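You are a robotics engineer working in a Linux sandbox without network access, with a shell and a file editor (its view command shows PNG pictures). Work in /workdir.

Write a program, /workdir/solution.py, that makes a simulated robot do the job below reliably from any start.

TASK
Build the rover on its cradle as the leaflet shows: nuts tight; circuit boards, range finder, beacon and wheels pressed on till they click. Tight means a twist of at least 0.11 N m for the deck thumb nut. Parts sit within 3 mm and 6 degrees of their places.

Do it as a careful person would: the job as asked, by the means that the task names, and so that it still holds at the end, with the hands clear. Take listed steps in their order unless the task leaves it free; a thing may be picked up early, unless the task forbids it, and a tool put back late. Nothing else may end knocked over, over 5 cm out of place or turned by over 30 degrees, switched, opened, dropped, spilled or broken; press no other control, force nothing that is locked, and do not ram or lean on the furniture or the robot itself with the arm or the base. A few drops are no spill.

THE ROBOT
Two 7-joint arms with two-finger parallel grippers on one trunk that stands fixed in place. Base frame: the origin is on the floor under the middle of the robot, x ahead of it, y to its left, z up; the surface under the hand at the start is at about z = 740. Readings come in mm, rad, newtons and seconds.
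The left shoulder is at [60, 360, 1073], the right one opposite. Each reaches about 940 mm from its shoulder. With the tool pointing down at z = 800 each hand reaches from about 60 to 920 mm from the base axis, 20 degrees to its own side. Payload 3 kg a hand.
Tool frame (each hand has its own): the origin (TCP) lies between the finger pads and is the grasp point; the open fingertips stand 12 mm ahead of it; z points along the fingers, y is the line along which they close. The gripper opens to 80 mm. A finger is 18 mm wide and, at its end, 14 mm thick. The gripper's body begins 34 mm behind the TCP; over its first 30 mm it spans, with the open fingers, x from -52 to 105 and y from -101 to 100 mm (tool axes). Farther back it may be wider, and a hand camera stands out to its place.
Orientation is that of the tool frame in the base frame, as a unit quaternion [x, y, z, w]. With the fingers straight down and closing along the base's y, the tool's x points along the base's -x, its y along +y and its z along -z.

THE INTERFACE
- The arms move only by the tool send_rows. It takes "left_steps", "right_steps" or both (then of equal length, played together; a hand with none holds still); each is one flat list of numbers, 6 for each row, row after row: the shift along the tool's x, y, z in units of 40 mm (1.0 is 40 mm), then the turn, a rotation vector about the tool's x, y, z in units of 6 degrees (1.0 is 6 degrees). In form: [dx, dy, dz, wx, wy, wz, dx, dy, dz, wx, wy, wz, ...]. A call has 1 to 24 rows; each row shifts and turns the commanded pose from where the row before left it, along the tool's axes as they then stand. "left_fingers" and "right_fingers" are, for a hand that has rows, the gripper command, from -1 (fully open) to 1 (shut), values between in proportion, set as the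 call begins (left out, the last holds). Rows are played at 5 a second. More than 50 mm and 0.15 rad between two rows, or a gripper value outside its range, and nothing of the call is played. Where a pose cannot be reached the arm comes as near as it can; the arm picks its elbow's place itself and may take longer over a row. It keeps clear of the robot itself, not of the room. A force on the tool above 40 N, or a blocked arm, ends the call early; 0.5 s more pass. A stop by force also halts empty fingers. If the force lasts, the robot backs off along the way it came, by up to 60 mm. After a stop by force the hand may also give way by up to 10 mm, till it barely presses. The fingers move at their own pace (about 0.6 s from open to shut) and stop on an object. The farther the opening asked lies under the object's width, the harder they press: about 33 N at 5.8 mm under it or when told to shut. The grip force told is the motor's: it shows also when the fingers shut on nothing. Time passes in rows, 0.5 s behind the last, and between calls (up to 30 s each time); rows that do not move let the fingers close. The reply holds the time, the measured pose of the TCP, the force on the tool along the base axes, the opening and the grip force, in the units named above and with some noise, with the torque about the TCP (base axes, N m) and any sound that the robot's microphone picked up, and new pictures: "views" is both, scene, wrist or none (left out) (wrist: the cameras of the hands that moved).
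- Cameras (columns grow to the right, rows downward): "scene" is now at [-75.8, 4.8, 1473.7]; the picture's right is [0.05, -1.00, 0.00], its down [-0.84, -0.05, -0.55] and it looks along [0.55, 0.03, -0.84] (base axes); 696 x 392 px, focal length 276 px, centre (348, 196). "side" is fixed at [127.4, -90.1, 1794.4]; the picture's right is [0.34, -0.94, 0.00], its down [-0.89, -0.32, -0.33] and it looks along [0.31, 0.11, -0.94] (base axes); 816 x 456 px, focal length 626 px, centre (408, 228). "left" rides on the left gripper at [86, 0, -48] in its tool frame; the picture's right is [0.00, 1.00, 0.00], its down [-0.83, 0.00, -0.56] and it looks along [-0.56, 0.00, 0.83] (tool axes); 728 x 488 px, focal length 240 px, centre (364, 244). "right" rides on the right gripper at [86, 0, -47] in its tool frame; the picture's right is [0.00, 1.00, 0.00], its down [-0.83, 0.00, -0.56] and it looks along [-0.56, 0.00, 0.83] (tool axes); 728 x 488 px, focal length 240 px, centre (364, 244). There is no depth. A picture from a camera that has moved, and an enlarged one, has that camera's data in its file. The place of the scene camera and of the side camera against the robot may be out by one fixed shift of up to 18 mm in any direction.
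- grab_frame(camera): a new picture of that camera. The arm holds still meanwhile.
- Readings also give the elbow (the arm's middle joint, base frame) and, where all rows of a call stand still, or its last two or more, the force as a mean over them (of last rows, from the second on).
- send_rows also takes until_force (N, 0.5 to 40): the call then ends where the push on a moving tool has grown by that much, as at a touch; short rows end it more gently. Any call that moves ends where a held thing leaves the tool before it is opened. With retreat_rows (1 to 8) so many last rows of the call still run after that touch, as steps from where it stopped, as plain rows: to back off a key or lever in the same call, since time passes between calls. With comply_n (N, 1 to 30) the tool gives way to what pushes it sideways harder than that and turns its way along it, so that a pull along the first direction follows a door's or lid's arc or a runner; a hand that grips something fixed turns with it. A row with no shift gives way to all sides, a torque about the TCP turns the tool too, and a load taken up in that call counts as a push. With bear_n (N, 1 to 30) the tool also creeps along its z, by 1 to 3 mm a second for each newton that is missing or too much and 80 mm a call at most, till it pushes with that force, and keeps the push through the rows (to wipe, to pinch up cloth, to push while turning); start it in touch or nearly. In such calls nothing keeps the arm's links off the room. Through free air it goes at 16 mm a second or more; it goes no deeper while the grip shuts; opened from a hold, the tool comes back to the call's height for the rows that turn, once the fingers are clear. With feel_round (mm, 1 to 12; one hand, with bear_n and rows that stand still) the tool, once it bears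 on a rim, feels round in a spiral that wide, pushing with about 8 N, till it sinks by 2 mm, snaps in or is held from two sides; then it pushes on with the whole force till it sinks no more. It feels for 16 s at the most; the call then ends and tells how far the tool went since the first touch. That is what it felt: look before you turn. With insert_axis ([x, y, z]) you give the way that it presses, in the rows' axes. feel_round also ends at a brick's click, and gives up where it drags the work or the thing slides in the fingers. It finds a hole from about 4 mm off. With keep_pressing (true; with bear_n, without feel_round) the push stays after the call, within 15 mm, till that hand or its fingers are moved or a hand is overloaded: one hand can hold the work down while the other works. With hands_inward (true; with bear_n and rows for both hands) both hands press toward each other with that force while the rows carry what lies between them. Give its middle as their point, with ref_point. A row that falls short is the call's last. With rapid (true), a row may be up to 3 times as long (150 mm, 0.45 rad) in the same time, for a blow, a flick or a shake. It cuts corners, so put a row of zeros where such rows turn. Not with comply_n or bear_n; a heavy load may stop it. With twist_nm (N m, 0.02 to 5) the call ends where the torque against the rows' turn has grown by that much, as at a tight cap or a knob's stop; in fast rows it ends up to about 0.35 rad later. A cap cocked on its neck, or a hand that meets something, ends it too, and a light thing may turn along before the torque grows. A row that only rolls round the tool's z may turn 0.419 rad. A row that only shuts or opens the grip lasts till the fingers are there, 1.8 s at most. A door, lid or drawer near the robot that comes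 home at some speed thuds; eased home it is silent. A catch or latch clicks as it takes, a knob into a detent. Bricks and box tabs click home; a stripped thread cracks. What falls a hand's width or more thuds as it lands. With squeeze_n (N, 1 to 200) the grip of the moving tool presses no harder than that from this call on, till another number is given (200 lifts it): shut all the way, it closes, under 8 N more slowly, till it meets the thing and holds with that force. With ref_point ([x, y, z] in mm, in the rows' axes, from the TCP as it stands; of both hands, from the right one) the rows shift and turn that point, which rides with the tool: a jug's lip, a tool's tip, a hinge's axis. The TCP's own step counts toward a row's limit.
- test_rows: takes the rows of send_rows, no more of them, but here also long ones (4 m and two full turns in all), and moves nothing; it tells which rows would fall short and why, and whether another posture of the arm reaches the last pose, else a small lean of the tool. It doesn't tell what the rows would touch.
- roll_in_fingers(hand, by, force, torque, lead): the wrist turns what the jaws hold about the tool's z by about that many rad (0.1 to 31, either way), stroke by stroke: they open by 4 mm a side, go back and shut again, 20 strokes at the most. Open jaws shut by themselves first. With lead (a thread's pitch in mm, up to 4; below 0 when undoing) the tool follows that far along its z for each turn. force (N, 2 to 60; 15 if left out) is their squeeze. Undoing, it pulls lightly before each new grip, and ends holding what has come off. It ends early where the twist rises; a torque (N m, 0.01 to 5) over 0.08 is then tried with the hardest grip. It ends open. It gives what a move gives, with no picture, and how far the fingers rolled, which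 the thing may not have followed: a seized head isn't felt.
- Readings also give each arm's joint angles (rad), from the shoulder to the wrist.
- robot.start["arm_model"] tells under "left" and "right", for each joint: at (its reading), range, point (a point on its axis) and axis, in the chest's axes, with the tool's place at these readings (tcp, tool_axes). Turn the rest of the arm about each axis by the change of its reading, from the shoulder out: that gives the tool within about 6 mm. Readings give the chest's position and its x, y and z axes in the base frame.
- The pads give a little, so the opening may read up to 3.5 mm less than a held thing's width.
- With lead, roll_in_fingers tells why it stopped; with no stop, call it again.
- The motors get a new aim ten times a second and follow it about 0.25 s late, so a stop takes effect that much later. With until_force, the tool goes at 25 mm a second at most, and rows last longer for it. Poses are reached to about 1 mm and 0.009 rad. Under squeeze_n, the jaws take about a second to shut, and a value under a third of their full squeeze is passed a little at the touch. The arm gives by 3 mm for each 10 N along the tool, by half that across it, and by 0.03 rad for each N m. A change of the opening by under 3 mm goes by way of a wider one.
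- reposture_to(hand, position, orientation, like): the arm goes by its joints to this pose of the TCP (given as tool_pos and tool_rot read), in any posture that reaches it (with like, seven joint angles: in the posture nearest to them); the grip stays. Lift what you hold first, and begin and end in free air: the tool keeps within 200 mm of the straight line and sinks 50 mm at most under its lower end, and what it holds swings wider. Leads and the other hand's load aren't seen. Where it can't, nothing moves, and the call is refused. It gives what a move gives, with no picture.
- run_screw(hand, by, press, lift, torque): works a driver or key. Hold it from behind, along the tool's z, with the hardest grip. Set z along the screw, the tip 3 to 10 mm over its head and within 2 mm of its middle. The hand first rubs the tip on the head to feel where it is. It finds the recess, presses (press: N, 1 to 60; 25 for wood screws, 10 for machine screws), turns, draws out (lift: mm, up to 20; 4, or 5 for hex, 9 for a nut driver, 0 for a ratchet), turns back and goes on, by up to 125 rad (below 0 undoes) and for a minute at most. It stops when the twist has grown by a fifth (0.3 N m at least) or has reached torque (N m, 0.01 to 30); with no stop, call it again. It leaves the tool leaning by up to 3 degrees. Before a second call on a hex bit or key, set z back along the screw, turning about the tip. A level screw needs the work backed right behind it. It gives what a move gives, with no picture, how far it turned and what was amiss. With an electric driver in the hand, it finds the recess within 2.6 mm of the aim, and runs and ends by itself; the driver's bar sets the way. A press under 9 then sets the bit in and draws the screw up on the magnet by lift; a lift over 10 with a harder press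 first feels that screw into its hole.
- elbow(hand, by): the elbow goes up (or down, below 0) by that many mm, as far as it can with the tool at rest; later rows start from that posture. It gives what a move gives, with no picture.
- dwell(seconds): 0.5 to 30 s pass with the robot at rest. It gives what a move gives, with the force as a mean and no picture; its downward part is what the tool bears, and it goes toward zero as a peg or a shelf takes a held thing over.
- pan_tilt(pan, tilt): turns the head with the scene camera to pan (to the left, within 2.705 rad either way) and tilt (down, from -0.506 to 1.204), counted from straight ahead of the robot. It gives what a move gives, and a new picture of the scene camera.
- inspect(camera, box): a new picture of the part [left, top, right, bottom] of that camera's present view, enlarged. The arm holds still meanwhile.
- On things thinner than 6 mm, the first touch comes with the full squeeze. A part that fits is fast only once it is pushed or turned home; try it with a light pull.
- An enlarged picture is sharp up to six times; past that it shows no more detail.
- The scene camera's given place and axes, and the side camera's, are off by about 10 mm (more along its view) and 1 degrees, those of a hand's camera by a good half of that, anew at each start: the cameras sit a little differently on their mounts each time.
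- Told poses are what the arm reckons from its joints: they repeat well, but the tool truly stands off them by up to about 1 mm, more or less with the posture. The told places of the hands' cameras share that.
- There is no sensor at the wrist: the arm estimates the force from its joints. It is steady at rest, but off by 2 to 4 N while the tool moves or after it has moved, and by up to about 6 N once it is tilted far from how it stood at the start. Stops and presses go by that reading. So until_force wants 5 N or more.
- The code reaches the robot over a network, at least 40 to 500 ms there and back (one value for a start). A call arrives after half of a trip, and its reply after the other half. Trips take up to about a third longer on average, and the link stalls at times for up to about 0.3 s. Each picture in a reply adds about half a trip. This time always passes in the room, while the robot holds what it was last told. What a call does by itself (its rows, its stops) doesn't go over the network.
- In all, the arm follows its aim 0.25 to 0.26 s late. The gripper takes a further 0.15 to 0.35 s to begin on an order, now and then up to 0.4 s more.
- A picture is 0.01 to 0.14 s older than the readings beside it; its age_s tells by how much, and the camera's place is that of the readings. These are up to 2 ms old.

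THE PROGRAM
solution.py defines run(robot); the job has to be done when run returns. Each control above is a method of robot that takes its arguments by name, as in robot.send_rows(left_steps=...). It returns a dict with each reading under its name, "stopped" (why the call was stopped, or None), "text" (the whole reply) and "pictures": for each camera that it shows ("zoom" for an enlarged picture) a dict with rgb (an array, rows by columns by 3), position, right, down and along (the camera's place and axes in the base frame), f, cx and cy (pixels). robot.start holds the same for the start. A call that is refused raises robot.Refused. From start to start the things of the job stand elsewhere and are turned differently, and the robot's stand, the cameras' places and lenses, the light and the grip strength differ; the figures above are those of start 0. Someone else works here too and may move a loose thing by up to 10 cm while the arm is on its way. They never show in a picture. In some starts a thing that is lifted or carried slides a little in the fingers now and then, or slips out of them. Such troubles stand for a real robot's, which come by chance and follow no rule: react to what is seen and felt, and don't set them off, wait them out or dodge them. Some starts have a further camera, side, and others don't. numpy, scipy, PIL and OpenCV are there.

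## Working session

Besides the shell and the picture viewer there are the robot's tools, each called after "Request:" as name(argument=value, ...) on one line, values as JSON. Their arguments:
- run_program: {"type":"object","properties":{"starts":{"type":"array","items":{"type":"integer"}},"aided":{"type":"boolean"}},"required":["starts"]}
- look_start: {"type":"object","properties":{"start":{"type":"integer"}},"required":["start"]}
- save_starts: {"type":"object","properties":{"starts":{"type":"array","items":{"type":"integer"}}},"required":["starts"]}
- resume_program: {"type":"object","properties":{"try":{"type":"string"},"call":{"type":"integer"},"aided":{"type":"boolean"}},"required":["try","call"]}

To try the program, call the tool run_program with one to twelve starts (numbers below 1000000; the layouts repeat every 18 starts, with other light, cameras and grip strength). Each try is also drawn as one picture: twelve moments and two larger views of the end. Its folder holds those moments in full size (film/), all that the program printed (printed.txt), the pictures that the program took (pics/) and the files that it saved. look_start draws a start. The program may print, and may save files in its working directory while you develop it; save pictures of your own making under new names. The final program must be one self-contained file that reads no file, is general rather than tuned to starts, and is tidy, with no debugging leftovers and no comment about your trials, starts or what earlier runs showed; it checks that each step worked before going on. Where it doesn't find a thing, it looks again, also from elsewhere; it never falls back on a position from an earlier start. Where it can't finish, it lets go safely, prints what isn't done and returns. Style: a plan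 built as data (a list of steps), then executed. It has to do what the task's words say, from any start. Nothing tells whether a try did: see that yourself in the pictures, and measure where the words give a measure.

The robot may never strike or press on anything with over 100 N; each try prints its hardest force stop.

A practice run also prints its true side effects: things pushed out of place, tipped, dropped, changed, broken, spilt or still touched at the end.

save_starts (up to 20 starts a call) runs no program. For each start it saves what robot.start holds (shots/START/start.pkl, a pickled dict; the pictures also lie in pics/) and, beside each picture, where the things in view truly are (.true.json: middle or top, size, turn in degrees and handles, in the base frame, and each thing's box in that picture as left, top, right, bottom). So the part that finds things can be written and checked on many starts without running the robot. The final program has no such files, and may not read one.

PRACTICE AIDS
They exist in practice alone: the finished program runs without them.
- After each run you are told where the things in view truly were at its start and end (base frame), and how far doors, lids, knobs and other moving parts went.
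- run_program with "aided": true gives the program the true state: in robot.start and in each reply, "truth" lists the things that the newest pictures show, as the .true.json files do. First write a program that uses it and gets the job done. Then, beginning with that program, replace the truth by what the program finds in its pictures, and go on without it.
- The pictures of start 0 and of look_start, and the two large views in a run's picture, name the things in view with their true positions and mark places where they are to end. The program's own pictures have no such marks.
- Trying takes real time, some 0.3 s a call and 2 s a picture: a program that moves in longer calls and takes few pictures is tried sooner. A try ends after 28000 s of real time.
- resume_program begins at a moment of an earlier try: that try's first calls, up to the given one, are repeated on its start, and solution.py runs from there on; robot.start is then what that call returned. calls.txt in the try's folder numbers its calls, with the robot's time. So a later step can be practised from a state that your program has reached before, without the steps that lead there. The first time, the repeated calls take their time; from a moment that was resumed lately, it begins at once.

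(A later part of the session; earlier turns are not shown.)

View /workdir/v/ends.png

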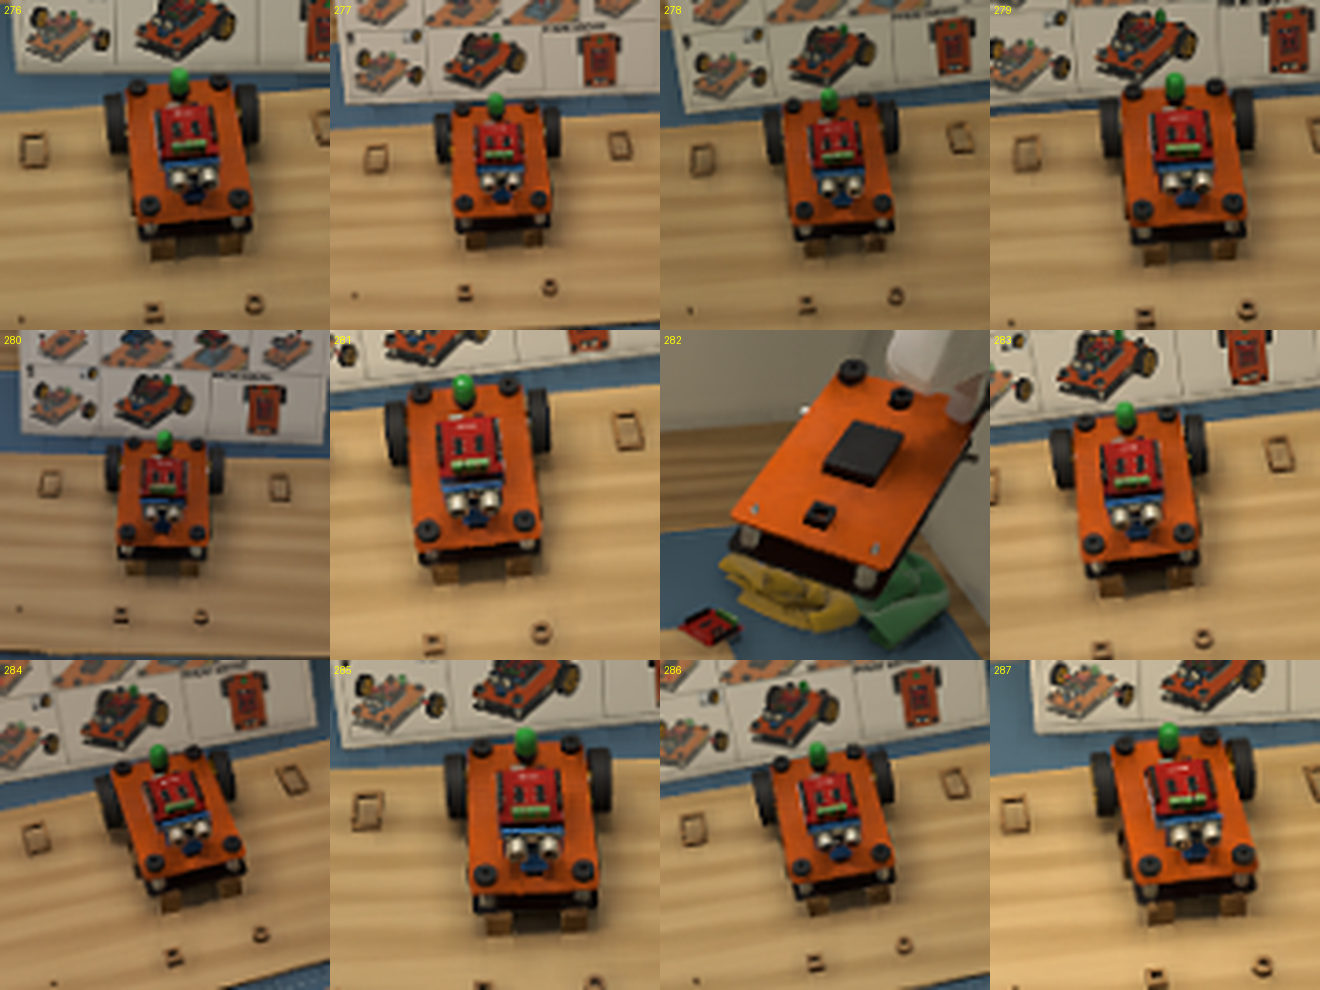

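```bash
cd /workdir && ls runs/034_start282 && cat runs/034_start282/printed.txt && sed -n 228,256p runs/034_start282/calls.txt | cut -c1-260; cat dev/hook.py; cat dev/build.sh
```

```text
calls.txt
film
film.png
pics
printed.txt
solution.py
Not done (the nut does not run down its post): rear right nut, front left nut, front right nut, controller, shield, beacon, range finder, left wheel, right wheel
228 528.5 s send_rows
229 529.9 s send_rows
230 530.9 s send_rows
231 532.0 s send_rows
232 534.9 s reposture_to
233 535.8 s send_rows
234 535.9 s inspect
235 538.2 s send_rows
236 538.2 s inspect
237 539.7 s send_rows
238 541.5 s send_rows
239 551.4 s send_rows
240 552.6 s send_rows
241 553.5 s send_rows
242 553.6 s inspect
243 555.1 s send_rows
244 555.2 s inspect
245 556.7 s send_rows
246 558.5 s send_rows
247 566.5 s send_rows
248 588.5 s roll_in_fingers
249 589.7 s send_rows
250 592.4 s reposture_to
251 593.2 s reposture_to


# ============================ DEV HOOK ============================
import os, pickle, time, traceback, json
np.set_printoptions(precision=2, suppress=True, linewidth=200)
CFG = json.load(open('/workdir/dev/cfg.json'))
CFG = {**CFG, **CFG.get('per', {}).get(os.getcwd().split('start')[-1], {})}
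_LOG = open('log.txt', 'w'); _N = [0]; _T0 = time.time(); _B = [None]
def log(*a):
    print(*a, file=_LOG, flush=True)
def pstr(T): return f"{T[:3,3]} {Rotation.from_matrix(T[:3,:3]).as_euler('xyz',degrees=True).round(1)}"
def tstr(a, b):
    t = twist_between(a, b); return f"{t[:3]} {np.degrees(t[3:]).round(1)}"
_ROUTINE = ('clock', 'left', 'right', 'chest', 'head')
_call = Link.call
def call(self, control, **k):
    _N[0] += 1
    try: r = _call(self, control, **k)
    except Trouble as e:
        log(f'#{_N[0]} {control} REFUSED {e}', np.array(k.get('position', 0)), np.array(k.get('like', 0))); raise
    if control in ('inspect', 'grab_frame'): return r
    h = k.get('hand') or ('left' if 'left_steps' in k else 'right')
    o = {a: (np.round(b, 2).tolist() if not isinstance(b, (str, bool)) else b) for a, b in k.items() if not a.endswith('_steps') and a not in ('hand', 'like', 'orientation', 'position')}
    extra = [l[:150] for l in r['text'].split('\n') if l.strip() and not l.startswith(_ROUTINE) and not l.startswith(('stopped', 'stops so'))]
    n = len(k.get(h + '_steps', [])) // 6
    log(f"#{_N[0]} {r['clock']:.0f}s {control[:6]} {h[0]} {n or ''} {o or ''} -> {r[h+'_tool_pos']} F{r[h+'_contact_force']} T{r[h+'_wrist_torque']} w{r[h+'_gripper_width']} g{r[h+'_grasp_force']}", *([f"q{np.array(r[h+'_joint angles'])}"] if control in ('roll_in_fingers', 'elbow') or 'bear_n' in k or CFG.get('joints') else []), *extra, *([f"STOP<{r['stopped'].split('; the commanded')[0].replace('stopped in ','')[:170]}>"] if r['stopped'] else []),
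        *[f'KEY {a}' for a, b in r.items() if not a.startswith(_ROUTINE + ('stopped', 'the ', 'fingers rolled', 'strokes', 'stops so')) and a not in ('text', 'stopped', 'pictures')])
    return r
Link.call = call
_glide = Arm.glide
def glide(self, pose, *a, **k):
    r = _glide(self, pose, *a, **k); log('      miss', tstr(pose, self.pose)); return r
Arm.glide = glide
_alook = Arm.look
_VIEWS = []
def alook(self, *a, **k):
    v = _alook(self, *a, **k); v.n = _N[0]; v.drawn = {}; _VIEWS.append(v)
    os.makedirs('my', exist_ok=True)
    pickle.dump(dict(f=v.f, cx=v.centre[0] + .5, cy=v.centre[1] + .5, tool=v.tool, opening=v.opening, arm=self.name, mount=self.mount, light=self.light, scene=_dump_scene()), open(f'my/{v.n:04d}.pkl', 'wb'))
    cv2.imwrite(f'my/{v.n:04d}.png', v.rgb[..., ::-1], [cv2.IMWRITE_PNG_COMPRESSION, 1])
    return v
Arm.look = alook
def _flush():
    for v in _VIEWS: pickle.dump(v.drawn, open(f'my/{v.n:04d}.fit', 'wb'))
    _VIEWS.clear()
def _key(t):
    for n, x in _B[0].scene.rover.items():
        if x is t: return n
    return t.kind.name
_refit = Scene.refit
def refit(self, views, thing, *a, **k):
    p = thing.pose; s = _refit(self, views, thing, *a, **k)
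    log(f'   refit {_key(thing)} v{[v.n for v in views]} s={s:.2f} d={tstr(p, thing.pose)}')
    for v in views: v.drawn[_key(thing)] = (thing.kind.name, thing.pose)
    return s
Scene.refit = refit
_fit = fit; _SUP = [0]
def fit(*a, **k):
    r = _fit(*a, **k); _SUP[0] = r[1]; return r
_rr = Scene.refit_rover
def rr(self, views, *a, **k):
    p = self.rover['chassis'].pose; s = _rr(self, views, *a, **k)
    log(f"   rover v{[v.n for v in views]} s={_SUP[0]:.2f}{'' if s else ' NO'} d={tstr(p, self.rover['chassis'].pose)} at {pstr(self.rover['chassis'].pose)}")
    for v in views:
        for n, t in self.rover.items(): v.drawn[n] = (t.kind.name, t.pose)
    return s
Scene.refit_rover = rr
_spot = Scene.spot
def spot(self, views, kind, *a, **k):
    f = _spot(self, views, kind, *a, **k)
    log(f'   spot {kind.name} v{[v.n for v in views][:2]}', *[f'| {m:.2f} {pstr(p)}' for m, p in f])
    for v in views:
        for i, (m, p) in enumerate(f): v.drawn[f'{kind.name}{i}'] = (kind.name, p)
    return f
Scene.spot = spot
_plan = Builder.plan
def plan(self, step, thing, *a):
    t = time.process_time(); m = _plan(self, step, thing, *a)
    if not m: log('   plan NONE', thing.kind.name, pstr(thing.pose)); return m
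    log(f'   plan {m.arm.name} {thing.kind.name} direct={m.direct} w={m.width} take {pstr(m.start @ m.grip)} leave {pstr(m.goal @ m.grip)} q={m.goal_joints} {time.process_time()-t:.1f}s')
    return m
Builder.plan = plan
_short = Builder.short; _S = [0]
def short(self, step):
    s = _short(self, step); (s != _S[0]) and log(f'   short {s:.2f} off {tstr(self.tool_at(step, s), self.move.arm.pose)}'); _S[0] = s; return s
Builder.short = short
_line_up = Builder.line_up; _OFF = set()
def line_up(self, step):
    _line_up(self, step)
    for w, d in CFG.get('offset', {}).items():
        if w in step.name and step.name not in _OFF:
            _OFF.add(step.name); log('   FORCED OFFSET', d); self.move.grip = self.move.grip @ shift(*d); self.move.arm.glide(self.tool_at(step, step.depth + 4))
Builder.line_up = line_up
_tinit = Trouble.__init__
def tinit(self, *a):
    log('   !! TROUBLE', *a); print(_N[0], str(a[0])[-48:], end='; '); _tinit(self, *a)
Trouble.__init__ = tinit
def _dump_scene():
    s = _B[0] and _B[0].scene
    return s and dict(bench=s.bench, leaflet=s.leaflet, rover={n: (t.kind.name, t.pose) for n, t in s.rover.items()}, loose=[(t.kind.name, t.pose) for t in s.loose])
def _load_scene(d):
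    s = Scene(d['bench']); s.leaflet = d['leaflet']; K = dict(KINDS, chassis=FRAME)
    s.rover = {n: Thing(K[k], frame(p[:3, 3], Rotation.from_matrix(p[:3, :3]).as_matrix())) for n, (k, p) in d['rover'].items()}; s.loose = [Thing(K[k], p) for k, p in d['loose']]
    return s
def topple(self, step, up):
    kind = step.kind
    def plan(step, thing, *a):
        self.scene.settle(thing); relief = Relief(self.scene, [thing])
        spots, costs = free_spots(relief, self.scene, thing, self.arms[int(self.seat(step)[1, 3] < 0)], 40)
        goals = np.array([shift(*s) @ kind.resting(turn(Z, y) @ (UPRIGHT if up else UPSIDE_DOWN)) for s in spots for y in range(0, 360, 45)])
        return choose_move(self.arms, relief, kind, thing.pose @ kind.spins, goals, LEANS, np.repeat(costs, 8))
    self.plan = plan
    self.pick(step); self.set_down(self.move.goal, self.move.goal_joints); del self.plan
    log('   TOPPLED', up, pstr(self.move.goal)); self.survey()
_insert = Builder.insert; _DROPPED = set()
def insert(self, step):
    if step.name in CFG.get('drop', {}) and step.name not in _DROPPED:
        _DROPPED.add(step.name); arm = self.move.arm; d = CFG['drop'][step.name]
        if d == 'seat': self.travel(arm, raised(self.tool_at(step, step.depth + 5), 45), self.move.goal_joints)
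        else: arm.glide(shift(*d) @ arm.pose)
        log('   DROPPED', d); arm.jaws(80); arm.jaws(0)
    _insert(self, step)
Builder.insert = insert
_wwr = wrong_way_round
def wrong_way_round(view, wheel):
    r = _wwr(view, wheel); log('   wheel side', 'FLIP' if r else 'kept', 'eye', unit(moved(inverse(wheel), view.camera[:3, 3]))[2].round(2)); return r
_fit_part = Builder.fit_part
def fit_part(self, step):
    if step.name in self.scene.rover or any(w in step.name for w in CFG.get('skip', ())): return
    _flush()
    log(f'=== {step.name} after call {_N[0]} real {time.time()-_T0:.0f}s cpu {time.process_time():.0f}s')
    st = dict(self.link.readings); st['pictures'] = {a.name: a.lens for a in self.arms}
    pickle.dump(dict(scene=_dump_scene(), start=st, arms=[(a.mount, a.light) for a in self.arms]), open(f'state_{_N[0]}.pkl', 'wb'))
    if step.name == CFG.get('stop'): raise SystemError('stop')
    if step.name in CFG.get('topple', {}): topple(self, step, CFG['topple'][step.name])
    _fit_part(self, step)
    if step.name in self.scene.rover:
        p = self.scene.rover[step.name].pose; log('   SEATED', tstr(step.kind.aligned(self.seat(step), p), p))
Builder.fit_part = fit_part
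_binit = Builder.__init__
def binit(self, robot):
    _B[0] = self
    if robot.start['clock'] < 1: return _binit(self, robot)
    d = pickle.load(open(f"/workdir/runs/{CFG['try']}/state_{CFG.get('state', CFG['call'])}.pkl", 'rb')); _N[0] = CFG['call']
    now = dict(robot.start); robot.start = d['start']; _binit(self, robot)
    self.link.readings.update({k: v for k, v in now.items() if k != 'pictures'})
    self.scene = _load_scene(d['scene'])
    for a, (m, l) in zip(self.arms, d['arms']): a.mount, a.light = m, l
    self.find_bench = lambda: None
Builder.__init__ = binit
_run = run
def run(robot):
    try:
        if CFG.get('exp'): exec(open('/workdir/dev/' + CFG['exp']).read(), dict(globals(), b=Builder(robot), robot=robot))
        else: _run(robot)
    except Exception as e:
        log(traceback.format_exc()); print('EXC', repr(e)[:80], 'call', _N[0])
    _flush(); log(f'=== end real {time.time()-_T0:.0f}s cpu {time.process_time():.0f}s')
#!/bin/bash
# usage: build.sh [final | JSON]
cd /workdir
if [ "$1" = final ]; then cat src/[a-z]_*.py > solution.py; else echo "${1:-{\}}" > dev/cfg.json; cat src/[a-z]_*.py dev/hook.py > solution.py; fi
python3 -m py_compile solution.py && rm -rf __pycache__
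```

```bash
cd /workdir && ls runs/034_start282/film runs/034_start282/pics | tail -50 | tr '\n' ' '; cat src/f_plan.py; sed -n 1,143p src/c_parts.py
```

```text
158_zoom.json 158_zoom.png 160_zoom.json 160_zoom.png 168_zoom.json 168_zoom.png 170_zoom.json 170_zoom.png 176_zoom.json 176_zoom.png 181_zoom.json 181_zoom.png 184_zoom.json 184_zoom.png 191_zoom.json 191_zoom.png 193_zoom.json 193_zoom.png 199_zoom.json 199_zoom.png 203_zoom.json 203_zoom.png 205_zoom.json 205_zoom.png 214_zoom.json 214_zoom.png 216_zoom.json 216_zoom.png 222_zoom.json 222_zoom.png 225_zoom.json 225_zoom.png 227_zoom.json 227_zoom.png 234_zoom.json 234_zoom.png 237_zoom.json 237_zoom.png 260_zoom.json 260_zoom.png 262_zoom.json 262_zoom.png 270_zoom.json 270_zoom.png 272_zoom.json 272_zoom.png 278_zoom.json 278_zoom.png 280_zoom.json 280_zoom.png 

# ----------------------------------------------------------------------------
# Choosing grips and paths
# ----------------------------------------------------------------------------


def leading_points(shape, fine, coarse, limit):
    """Points on a part of the hand: close together ahead of a limit along the tool, wider apart behind it."""
    ahead, behind = shape.skin(fine), shape.skin(coarse)
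    return np.vstack([ahead[ahead[:, 2] > limit], behind[behind[:, 2] <= limit]])


FINGER_POINTS, HAND_POINTS = leading_points(FINGER, 2.5, 5, -2), leading_points(HAND, 9, 22, -85)
PAD = np.array([(x, z) for x in range(-8, 9) for z in np.arange(-4.5, 12) if abs(x) + z < 18.5])
PICK_SPARE, RELEASE_SPARE = 7.0, 5.0
LEANS = range(-100, 101, 5)


def finger_points(*openings):
    return np.vstack([moved(pose, FINGER_POINTS) for opening in openings for pose in finger_poses(min(opening, 80))])


def raised(tool, by):
    """The tool pose moved upward, as far as that is possible without pushing along the line on which the fingers close."""
    across = tool[..., :3, 1]
    higher = tool.copy()
    higher[..., :3, 3] += by * unit(Z - across * across[..., 2:])
    return higher


class Relief:
    """The heights on the bench, mm by mm, in layers that are widened by ever greater margins."""

    def __init__(self, scene, without=()):
        self.corner, self.size = scene.bench[:2, 3] - (400, 800), np.array([1000, 1600])
        heights, self.layers, widened = np.zeros(self.size, np.float32), {}, 0
        for shape, pose in [(shape, scene.bench) for shape in (ROOM, TABLE, FIXTURES)] + scene.standing(without):
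            self.paint(heights, shape, shift(*-self.corner) @ pose)
        for margin in (1, 2, 3, 4, 6, 13):
            heights = cv2.dilate(heights, cv2.getStructuringElement(cv2.MORPH_ELLIPSE, (2 * (margin - widened) + 1,) * 2))
            self.layers[margin], widened = heights, margin

    def paint(self, heights, shape, pose):
        normals = shape.normals @ pose[:3, :3].T
        planes = np.c_[normals, shape.offsets + normals @ pose[:3, 3]]
        for hull, (a, b) in zip(shape.hulls, shape.spans):
            points = moved(pose, hull)
            cells = points[:, :2].round().astype(np.int32)
            low, high = cells.min(0).clip(0, self.size - 1), cells.max(0).clip(0, self.size - 1) + 1
            x, y = np.ogrid[low[0]:high[0], low[1]:high[1]]
            top = np.full(high - low, points[:, 2].max(), np.float32)
            for nx, ny, nz, offset in planes[a:b][planes[a:b, 2] > 0.1]:
                np.minimum(top, (offset - nx * x - ny * y) / nz, out=top)
            inside = cv2.fillConvexPoly(np.zeros(top.shape, np.uint8), cv2.convexHull((cells - low)[:, ::-1].copy()), 1)
            area = heights[low[0]:high[0], low[1]:high[1]]
            np.maximum(area, top * inside, out=area)

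    def headroom(self, points, *margins):
        """For sets of points and each margin: how far the lowest stays above whatever comes that near sideways."""
        i, j = ((points[..., k] - self.corner[k] + 0.5).astype(np.int32).clip(0, self.size[k] - 1) for k in (0, 1))
        cells = i * self.size[1] + j
        return np.array([(points[..., 2] - self.layers[margin].take(cells)).min(-1) for margin in margins])

    def crowding(self, tools, openings):
        """How tightly the hand sits among things at each tool pose; infinite where it would touch."""
        close, *wider = self.headroom(carried(tools, finger_points(*openings)), 1, 2, 3, 4, 6)
        hand, easy, roomy = self.headroom(carried(tools, HAND_POINTS), 3, 6, 13)
        cost = (0.3 * (2 - close).clip(0) + np.dot([0.8, 0.5, 0.4, 0.3], np.less(wider, 0.6))
                + 0.2 * (6 - easy).clip(0, 10) + 0.4 * (roomy < 10))
        return np.where((close > 0.6) & (hand > 2), cost, np.inf)

    def clearance(self, arm, start, end, load):
        """The least headroom of the hand and its load at each stage of a move from joint angles to joint angles."""
        tools = arm.forward(np.linspace(start, end, 8 + int(25 * np.abs(end - start).max())))[0]
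        tools[:, :3, 3] += (arm.pose - arm.forward(arm.joints[None])[0][0])[:3, 3]
        return self.headroom(carried(tools, np.vstack([HAND_POINTS[::2], finger_points(arm.opening)[::6], load])), 13)[0]


class Move:
    """A way to carry a part: the arm, the tool's pose on the part, and the part's pose and the joints at both ends."""

    def __init__(self, arm, grip, width, poses, joints):
        self.arm, self.grip, self.taken, self.width, self.direct = arm, grip, grip, width, False
        (self.start, self.goal), (self.start_joints, self.goal_joints) = poses, joints

    @property
    def part(self):
        return self.arm.pose @ inverse(self.grip)

    def gripping(self):
        return -5 < self.arm.opening - self.width < 2.5

    def close_on(self, pose):
        """Notes the grip on a part at this pose; the closing fingers centre the part and turn it square to themselves."""
        part, middle = inverse(self.arm.pose) @ pose, moved(self.grip, (0, 0, 8))
        square = nudged(part, twist_between(part, inverse(self.grip)) * [0, 0, 0, 1, 0, 1])
        square[:3, 3] += moved(part, middle) * [1, 0, 1] - moved(square, middle)
        self.start, self.grip, self.taken = pose, inverse(square), inverse(square)


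def slant(tools):
    """The cost of tool poses that do not point straight down."""
    lean, roll = np.degrees(np.arccos(-tools[..., 2, 2].clip(-1, 1))), np.abs(tools[..., 2, 1])
    return np.where((lean < 56) & (roll < 0.55), lean / 40 + lean.clip(0, 4) / 30 + 2 * roll, np.inf)


def grip_holds(shape, grip, width):
    """Whether both pads bear on a stretch of the part and reach well past where it is widest, while the hand stays off it."""
    def bearing(pad, sunk):
        return min((shape.distance(moved(grip, np.insert(pad, 1, side * (width / 2 - sunk), axis=1))) < 0).sum() for side in SIDES)

    hand = moved(grip, HAND_POINTS)
    hand = hand[np.linalg.norm(hand - shape.middle, axis=1) < shape.radius + 4]
    return (shape.distance(hand).min(initial=9) > 3 and shape.distance(moved(grip, finger_points(width + 1.6))).min() > 0
            and bearing(PAD, 1.5) >= 12 and bearing(PAD[PAD[:, 1] < 8.6], 0.35) > 0)


def stances(arms, relief, tools, widths, spare):
    """For each arm: the cost of each tool pose (by grip and spin) and the joint angles there.

    An arm does not swing far across the trunk, and dislikes poses near those at which it has had trouble.
    """
    costs = slant(tools)
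    costs[costs > costs.min(1, keepdims=True) + 0.6] = np.inf
    for cost, poses, width in zip(costs, tools, widths):
        some = np.isfinite(cost)
        cost[some] += relief.crowding(poses[some], (width, width + spare))
    for arm in arms:
        wrists = tools[..., :3, 3] - 200 * tools[..., :3, 2] - arm.pivots[0]
        some = np.isfinite(costs) & (np.linalg.norm(wrists, axis=-1) < 830)
        total, joints = np.full(costs.shape, np.inf), np.zeros(costs.shape + (7,))
        if some.any():
            joints[some], strain = arm.solve(tools[some])
            total[some] = costs[some] + strain + 0.5 * arm.solve(raised(tools[some], 60), joints[some])[1]
        total[joints[..., 0] > 1.05] = np.inf
        for bad in arm.shunned:
            apart, askew = ((tools - bad)[..., :3, 3] ** 2).sum(-1), ((tools - bad)[..., :3, :3] ** 2).sum((-1, -2))
            total += np.exp(-apart / 60 ** 2) * (0.7 + 1.3 * np.exp(-askew / 0.72))
        yield total + (-arm.side * tools[..., 1, 3] / 250).clip(0) ** 2, joints


def easiest(arms, relief, tools, opening, dislike=0.0):
    """The arm, tool pose and joint angles that suit best among the tool poses, each of which may come with a cost."""
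    costs, joints = (np.array(values)[:, :, 0] for values in zip(*stances(arms, relief, tools[:, None], [opening] * len(tools), 0)))
    if not np.isfinite(costs).any():
        raise OutOfReach("a place is out of reach")
    i, j = np.unravel_index((costs + dislike).argmin(), costs.shape)
    return arms[i], tools[j], joints[i, j]


def choose_move(arms, relief, kind, starts, goals, leans, dislike=0.0):
    """The easiest way to bring a part from one of the start poses to one of the goal poses, or None."""
    extra, grips, widths = map(np.array, zip(*[
        (0.08 * abs(depth - depths[0]) + 0.15 * (width != kind.holds[0][1]), hold @ flip @ turn(Y, 180 + lean) @ shift(z=-depth), width)
        for hold, width, depths in kind.holds for flip, lean, depth in itertools.product((UPRIGHT, HALF_TURN), leans, depths)]))
    takes, leaves = starts @ grips[:, None], goals @ grips[:, None]
    least = extra + slant(takes).min(1) + slant(leaves).min(1)
    order, best, move = list(np.argsort(least)), np.inf, None
    while order and least[order[0]] + 0.8 < best:
        batch, order = [g for g in order[:8] if least[g] < np.inf and grip_holds(kind.shape, grips[g], widths[g])], order[8:]
        for arm, (taking, first) in zip(arms, stances(arms, relief, takes[batch], widths[batch], PICK_SPARE)):
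            taking += extra[batch, None] + 0.4 * np.abs(first - arm.joints).max(-1).clip(0, 1)
            hopeful = taking.min(1) < best
            chosen, taking, first = np.array(batch, int)[hopeful], taking[hopeful], first[hopeful]
            (leaving, last), = stances([arm], relief, leaves[chosen], widths[chosen], RELEASE_SPARE)
            total = taking[..., None] + (leaving + dislike)[:, None] + 0.08 * np.abs(first[:, :, None, 6] - last[:, None, :, 6])
            if total.min(initial=np.inf) < best:
                g, i, j = np.unravel_index(total.argmin(), total.shape)
                best = total[g, i, j]
                move = Move(arm, grips[chosen[g]], widths[chosen[g]], (starts[i], goals[j]), (first[g, i], last[g, j]))
    return move


def free_spots(relief, scene, thing, arm, away):
    """Empty places on the board or beside it, so far away from the thing, each with a cost for tall neighbours and an awkward reach."""
    spots = moved(scene.bench, np.insert(lattice(np.arange(-180, 101, 10), np.arange(-450, 451, 10)), 2, BOARD_TOP, axis=2))
    spots = spots[(np.abs(scene.past_board(spots)) > thing.shape.radius + 10) & (np.linalg.norm(spots - thing.centre, axis=2) > away)]
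    spots[:, 2], board = scene.floor(spots), scene.bench[2, 3] + BOARD_TOP
    cells = tuple((spots[:, :2] - relief.corner).astype(int).T)
    room, elbow_room = (cv2.distanceTransform((relief.layers[1] < board + height).astype(np.uint8), cv2.DIST_L2, 5)[cells]
                        for height in (1, 27))
    ahead, aside = (spots - arm.pivots[0]).T[:2]
    costs = (((np.hypot(ahead, aside) - 520) / 200) ** 2 + 15 * (np.arctan2(-arm.side * aside, ahead) - 0.8).clip(0)
             + (130 - elbow_room).clip(0) / 40 + (thing.shape.radius + 40 - room).clip(0) / 20 + (spots[:, 2] < board - 1))
    chosen = []
    for i in np.argsort(costs):
        if len(chosen) < 8 and room[i] > thing.shape.radius + 15 and all(np.linalg.norm(spots[i] - spots[j]) > 90 for j in chosen):
            chosen.append(i)
    return spots[chosen], costs[chosen]


# ----------------------------------------------------------------------------
# The kit and the hand. Parts are drawn as they stand in the finished rover:
# x to its rear, z up, the origin in the middle of the underside.
# ----------------------------------------------------------------------------

SIDES = (1, -1)
POSTS = [(76, 40), (76, -40), (-76, 40), (-76, -40)]


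def pocket(x, y, height):
    """The four chamfered walls of a pocket on the chassis."""
    (x0, x1), (y0, y1) = sorted(x), sorted(y)

    def ring(inset):
        return np.array([(x0 + inset, y0 + inset), (x1 - inset, y0 + inset),
                         (x1 - inset, y1 - inset), (x0 + inset, y1 - inset)])

    return [loft("black", [([ring(0)[k - 1], ring(0)[k], ring(wall)[k], ring(wall)[k - 1]], z)
                           for wall, z in ((3, 0), (3, height - 2.5), (1.9, height))], 2) for k in range(4)]


def can(material, x, radius, half_width):
    """A length of the motor's round body with its two flats."""
    arc = np.linspace(-1, 1, 7) * np.arcsin(half_width / radius)
    outline = radius * np.array([(np.cos(t), np.sin(t)) for t in np.r_[arc + np.pi / 2, arc - np.pi / 2]])
    return loft(material, [(outline, end) for end in x], 0)


CHASSIS = Shape(
    [block("black", (-88, 88), (-53, 53), (-3.6, 0), radius=6.5)]
    + pocket((-59.5, -14.5), (-38.5, 38.5), 6)
    + [wall for s in SIDES for wall in pocket((-5.5, 66.5), (27 * s, 53 * s), 7)]
    + [rod("metal", post, [(0, 2.4), (28.7, 2.4), (31, 1.5)], sides=12) for post in POSTS])

BATTERY = Shape([
    block("blue", (-19, 19), (-35, 35), (0, 19), radius=4, bevel=2),
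    block("white", (-13, 13), (-28, 28), (18.9, 19.05))])

MOTOR = Shape([
    block("yellow", (-4.5, 32), (-9.5, 9.5), (-11, 11), radius=1, bevel=0.9),
    can("yellow", (-12.5, -4), 11, 7.85), can("metal", (-27.6, -12.5), 10.5, 7.5), can("black", (-31.6, -27.6), 10.5, 7.5),
    rod("white", (0, 20.5), [(9.5, 3.5), (15.5, 3.5)], axis=1, sides=16),
    rod("white", (0, 20.5), [(15.5, 2.7), (22.7, 2.7), (23.5, 2)], axis=1, sides=16)])

SPACER = Shape([
    rod("white", (0, 0), [(-11, 6), (11, 6)]),
    rod("hole", (0, 0), [(-11.03, 3.5), (11.03, 3.5)], sides=16)])

DECK = Shape(
    [block("orange", (-88, 88), (-53, 53), (0, 3), radius=6.3),
     block("black", (-24, 24), (-18, 18), (3, 13)),
     rod("black", (66, 0), [(3, 8), (11, 8)]),
     block("black", (-74, -58), (-8, 8), (3, 11))]
    + [rod("hole", post, [(2.9, 2.75), (3.02, 2.75)], sides=12) for post in POSTS])

NUT = Shape([
    rod("black", (0, 0), [(0, 6), (3, 6)]),
    rod("black", (0, 0), [(3, 9), (4, 9.7), (11, 9.7), (12, 9)]),
    rod("hole", (0, 0), [(-0.03, 2.8), (12.03, 2.8)], sides=16)])

CONTROLLER = Shape(
    [block("shade", (-35, 35), (-28, 28), (0, 7.6)),
     block("metal", (-25.5, 25.5), (-19.5, 19.5), (-0.03, 1)),
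     block("blue", (-34.2, 34.2), (-27, 27), (7.6, 9.3)),
     block("metal", (19.1, 35), (3.1, 14.8), (9.3, 16.7)),
     block("black", (21.5, 34.5), (-15.1, -7), (9.3, 16.8)),
     block("black", (-14, 9.8), (-8, 0), (9.3, 10.8))]
    + [block("black", (-25.9, 17.8), (22.2 * s, 26.6 * s), (9.3, 17.7)) for s in SIDES])

SHIELD = Shape(
    [block("red", (-31, 31), (-27, 27), (6, 7.6)),
     block("green", (-29.7, -22.3), (-15.4, 15.4), (7.6, 16.8))]
    + [block("black", (-21, 21), (22.1 * s, 26.9 * s), (7.6, 16)) for s in SIDES]
    + [block("black", (-9.5, 9.5), (5.5 * s, 12.5 * s), (7.6, 9.2)) for s in SIDES])

FINDER = Shape(
    [block("blue", (-4, 4), (-4, 4), (0, 7)),
     block("blue", (-8, 8), (-10.8, 10.8), (7, 11)),
     block("blue", (4, 8), (-24, 24), (11, 41), axis=0, radius=0.6, bevel=0.5),
     block("black", (1, 2.5), (-22.6, 22.6), (18.8, 39.3))]
    + [rod("metal", (13 * s, 29), [(-11, 8), (1, 8)], axis=0) for s in SIDES]
    + [rod("black", (13 * s, 29), [(-11.05, 6.3), (-10, 6.3)], axis=0, sides=16) for s in SIDES])

BEACON = Shape([
    rod("black", (0, 0), [(0, 3), (8.2, 3)], sides=12),
    rod("black", (0, 0), [(8.2, 11), (13.7, 11)]),
    rod("green", (0, 0), [(13.7, 9.7)] + [(25.6 + 9.6 * np.sin(t), 9.8 * np.cos(t)) for t in np.radians(range(0, 81, 16))])])

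WHEEL = Shape([
    rod("black", (0, 0), [(-9, 28.3), (-7.8, 29.6), (7.8, 29.6), (9, 28.3)], sides=32),
    rod("yellow", (0, 0), [(-9.05, 23), (9.05, 23)], sides=32)])

TABLE_HEIGHT, CRADLE_HEIGHT = 740.0, 32.0
BOARD_TOP, MAT_TOP = -28.0, -36.0
TABLE = Shape([
    block("wood", (-200, 120), (-340, 340), (MAT_TOP, BOARD_TOP), radius=8),
    block("mat", (-225, 320), (-690, 640), (MAT_TOP - 2, MAT_TOP))])
FIXTURES = Shape(placed(shift(z=BOARD_TOP), (
    [block("wood", (-161, -143), (35, 54), (0, 12)), rod("wood", (-152, -45), [(0, 9), (12, 9)], sides=12)]
    + [rod("wood", (-145, y), [(0, 2), (8, 2)], sides=8) for y in (162, 208, 254, 300)]
    + [block("wood", (x - 3, x + 3), (219, 305), (0, 10)) for x in (-40, 60)]
    + [block("wood", x, (53 * s, 57 * s), (0, 28)) for x in ((-35, -14), (4, 19)) for s in SIDES]
    + [block("wood", (-92, 92), (-42, 42), (0, 24.4))]
    + [block("wood", (42, 78), (150 * s + 9.5 * t, 150 * s + 13.5 * t), (0, 9.4)) for s in SIDES for t in SIDES]
    + [block("wood", (60 + 18 * t, 60 + 24 * t), (137 * s, 163 * s), (0, 5)) for s in SIDES for t in SIDES])))
LABEL = Shape([block("white", (-195.5, -179), (-330, -256), (BOARD_TOP - 2, BOARD_TOP - 1))])
CLOTHS = Shape([
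    rod("shade", centre, [(MAT_TOP, radius), (MAT_TOP + 25, radius - 10), (MAT_TOP + 50, radius - 45)], sides=12)
    for centre, radius in (((140, 500), 108), ((340, 490), 115), ((180, -465), 88), ((155, -590), 100))])
ROOM = Shape([
    block("shade", (540, 640), (-850, 800), (MAT_TOP, 900)), block("shade", (-400, 640), (-850, -675), (MAT_TOP, 900)),
    block("shade", (-240, 640), (640, 800), (MAT_TOP, 200)), block("wood", (-240, 640), (-850, 800), (-80, MAT_TOP))])
LEAFLET = Shape([loft("shade", [([(-x, -210), (x, -210), (x, 210), (-x, 210)], z) for x, z in ((151, 0), (1, 263))], 2)])


def finger_solids():
    pad = [(-4.7, -8.7), (9.2, -8.7), (11.4, -7.7), (12.4, -5.5), (12.4, 5.5), (11.4, 7.7), (9.2, 8.7), (-4.7, 8.7)]

    def section(half, y0, y1):
        return [(-half, y0), (half, y0), (half, y1), (-half, y1)]

    return [loft("black", [(pad, 0), (pad, 9.5)], 1),
            loft("metal", [(pad, 9.5), (pad, 14.4)], 1),
            loft("metal", [(section(10.5, 17.8, 25.3), -22.5), (section(8.7, 8.1, 15.8), -4.7)], 2),
            block("metal", (-10.5, 10.5), (11.6, 25.3), (-40, -22.5))]


FINGER = Shape(finger_solids())
PALM = Shape([loft("white", [([(-x, -103), (x, -103), (x, 103), (-x, 103)], z) for x, z in ((32, -112), (21, -36))], 2)])
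HAND = Shape(
    PALM.solids
    + [block("black", (-52, -28), (-17, 17), (-84, -45)),
       block("black", (20, 80), (-6, 6), (-98, -68)),
       block("white", (-35, 75), (-100, 100), (-150, -108)),
       rod("white", (0, 0), [(-270, 55), (-112, 50)], sides=8)]
    + placed(shift(90, 0, -66) @ turn(Y, -34), [block("black", (-16, 16), (-16, 16), (-15, 15))]))
MOUNT = frame((85.7, 0, -47.5), Rotation.from_euler("xyz", (-34.2, 0, 90), degrees=True).as_matrix())


def finger_poses(opening):
    return [turn(Z, angle) @ shift(y=opening / 2) for angle in (0, 180)]
```

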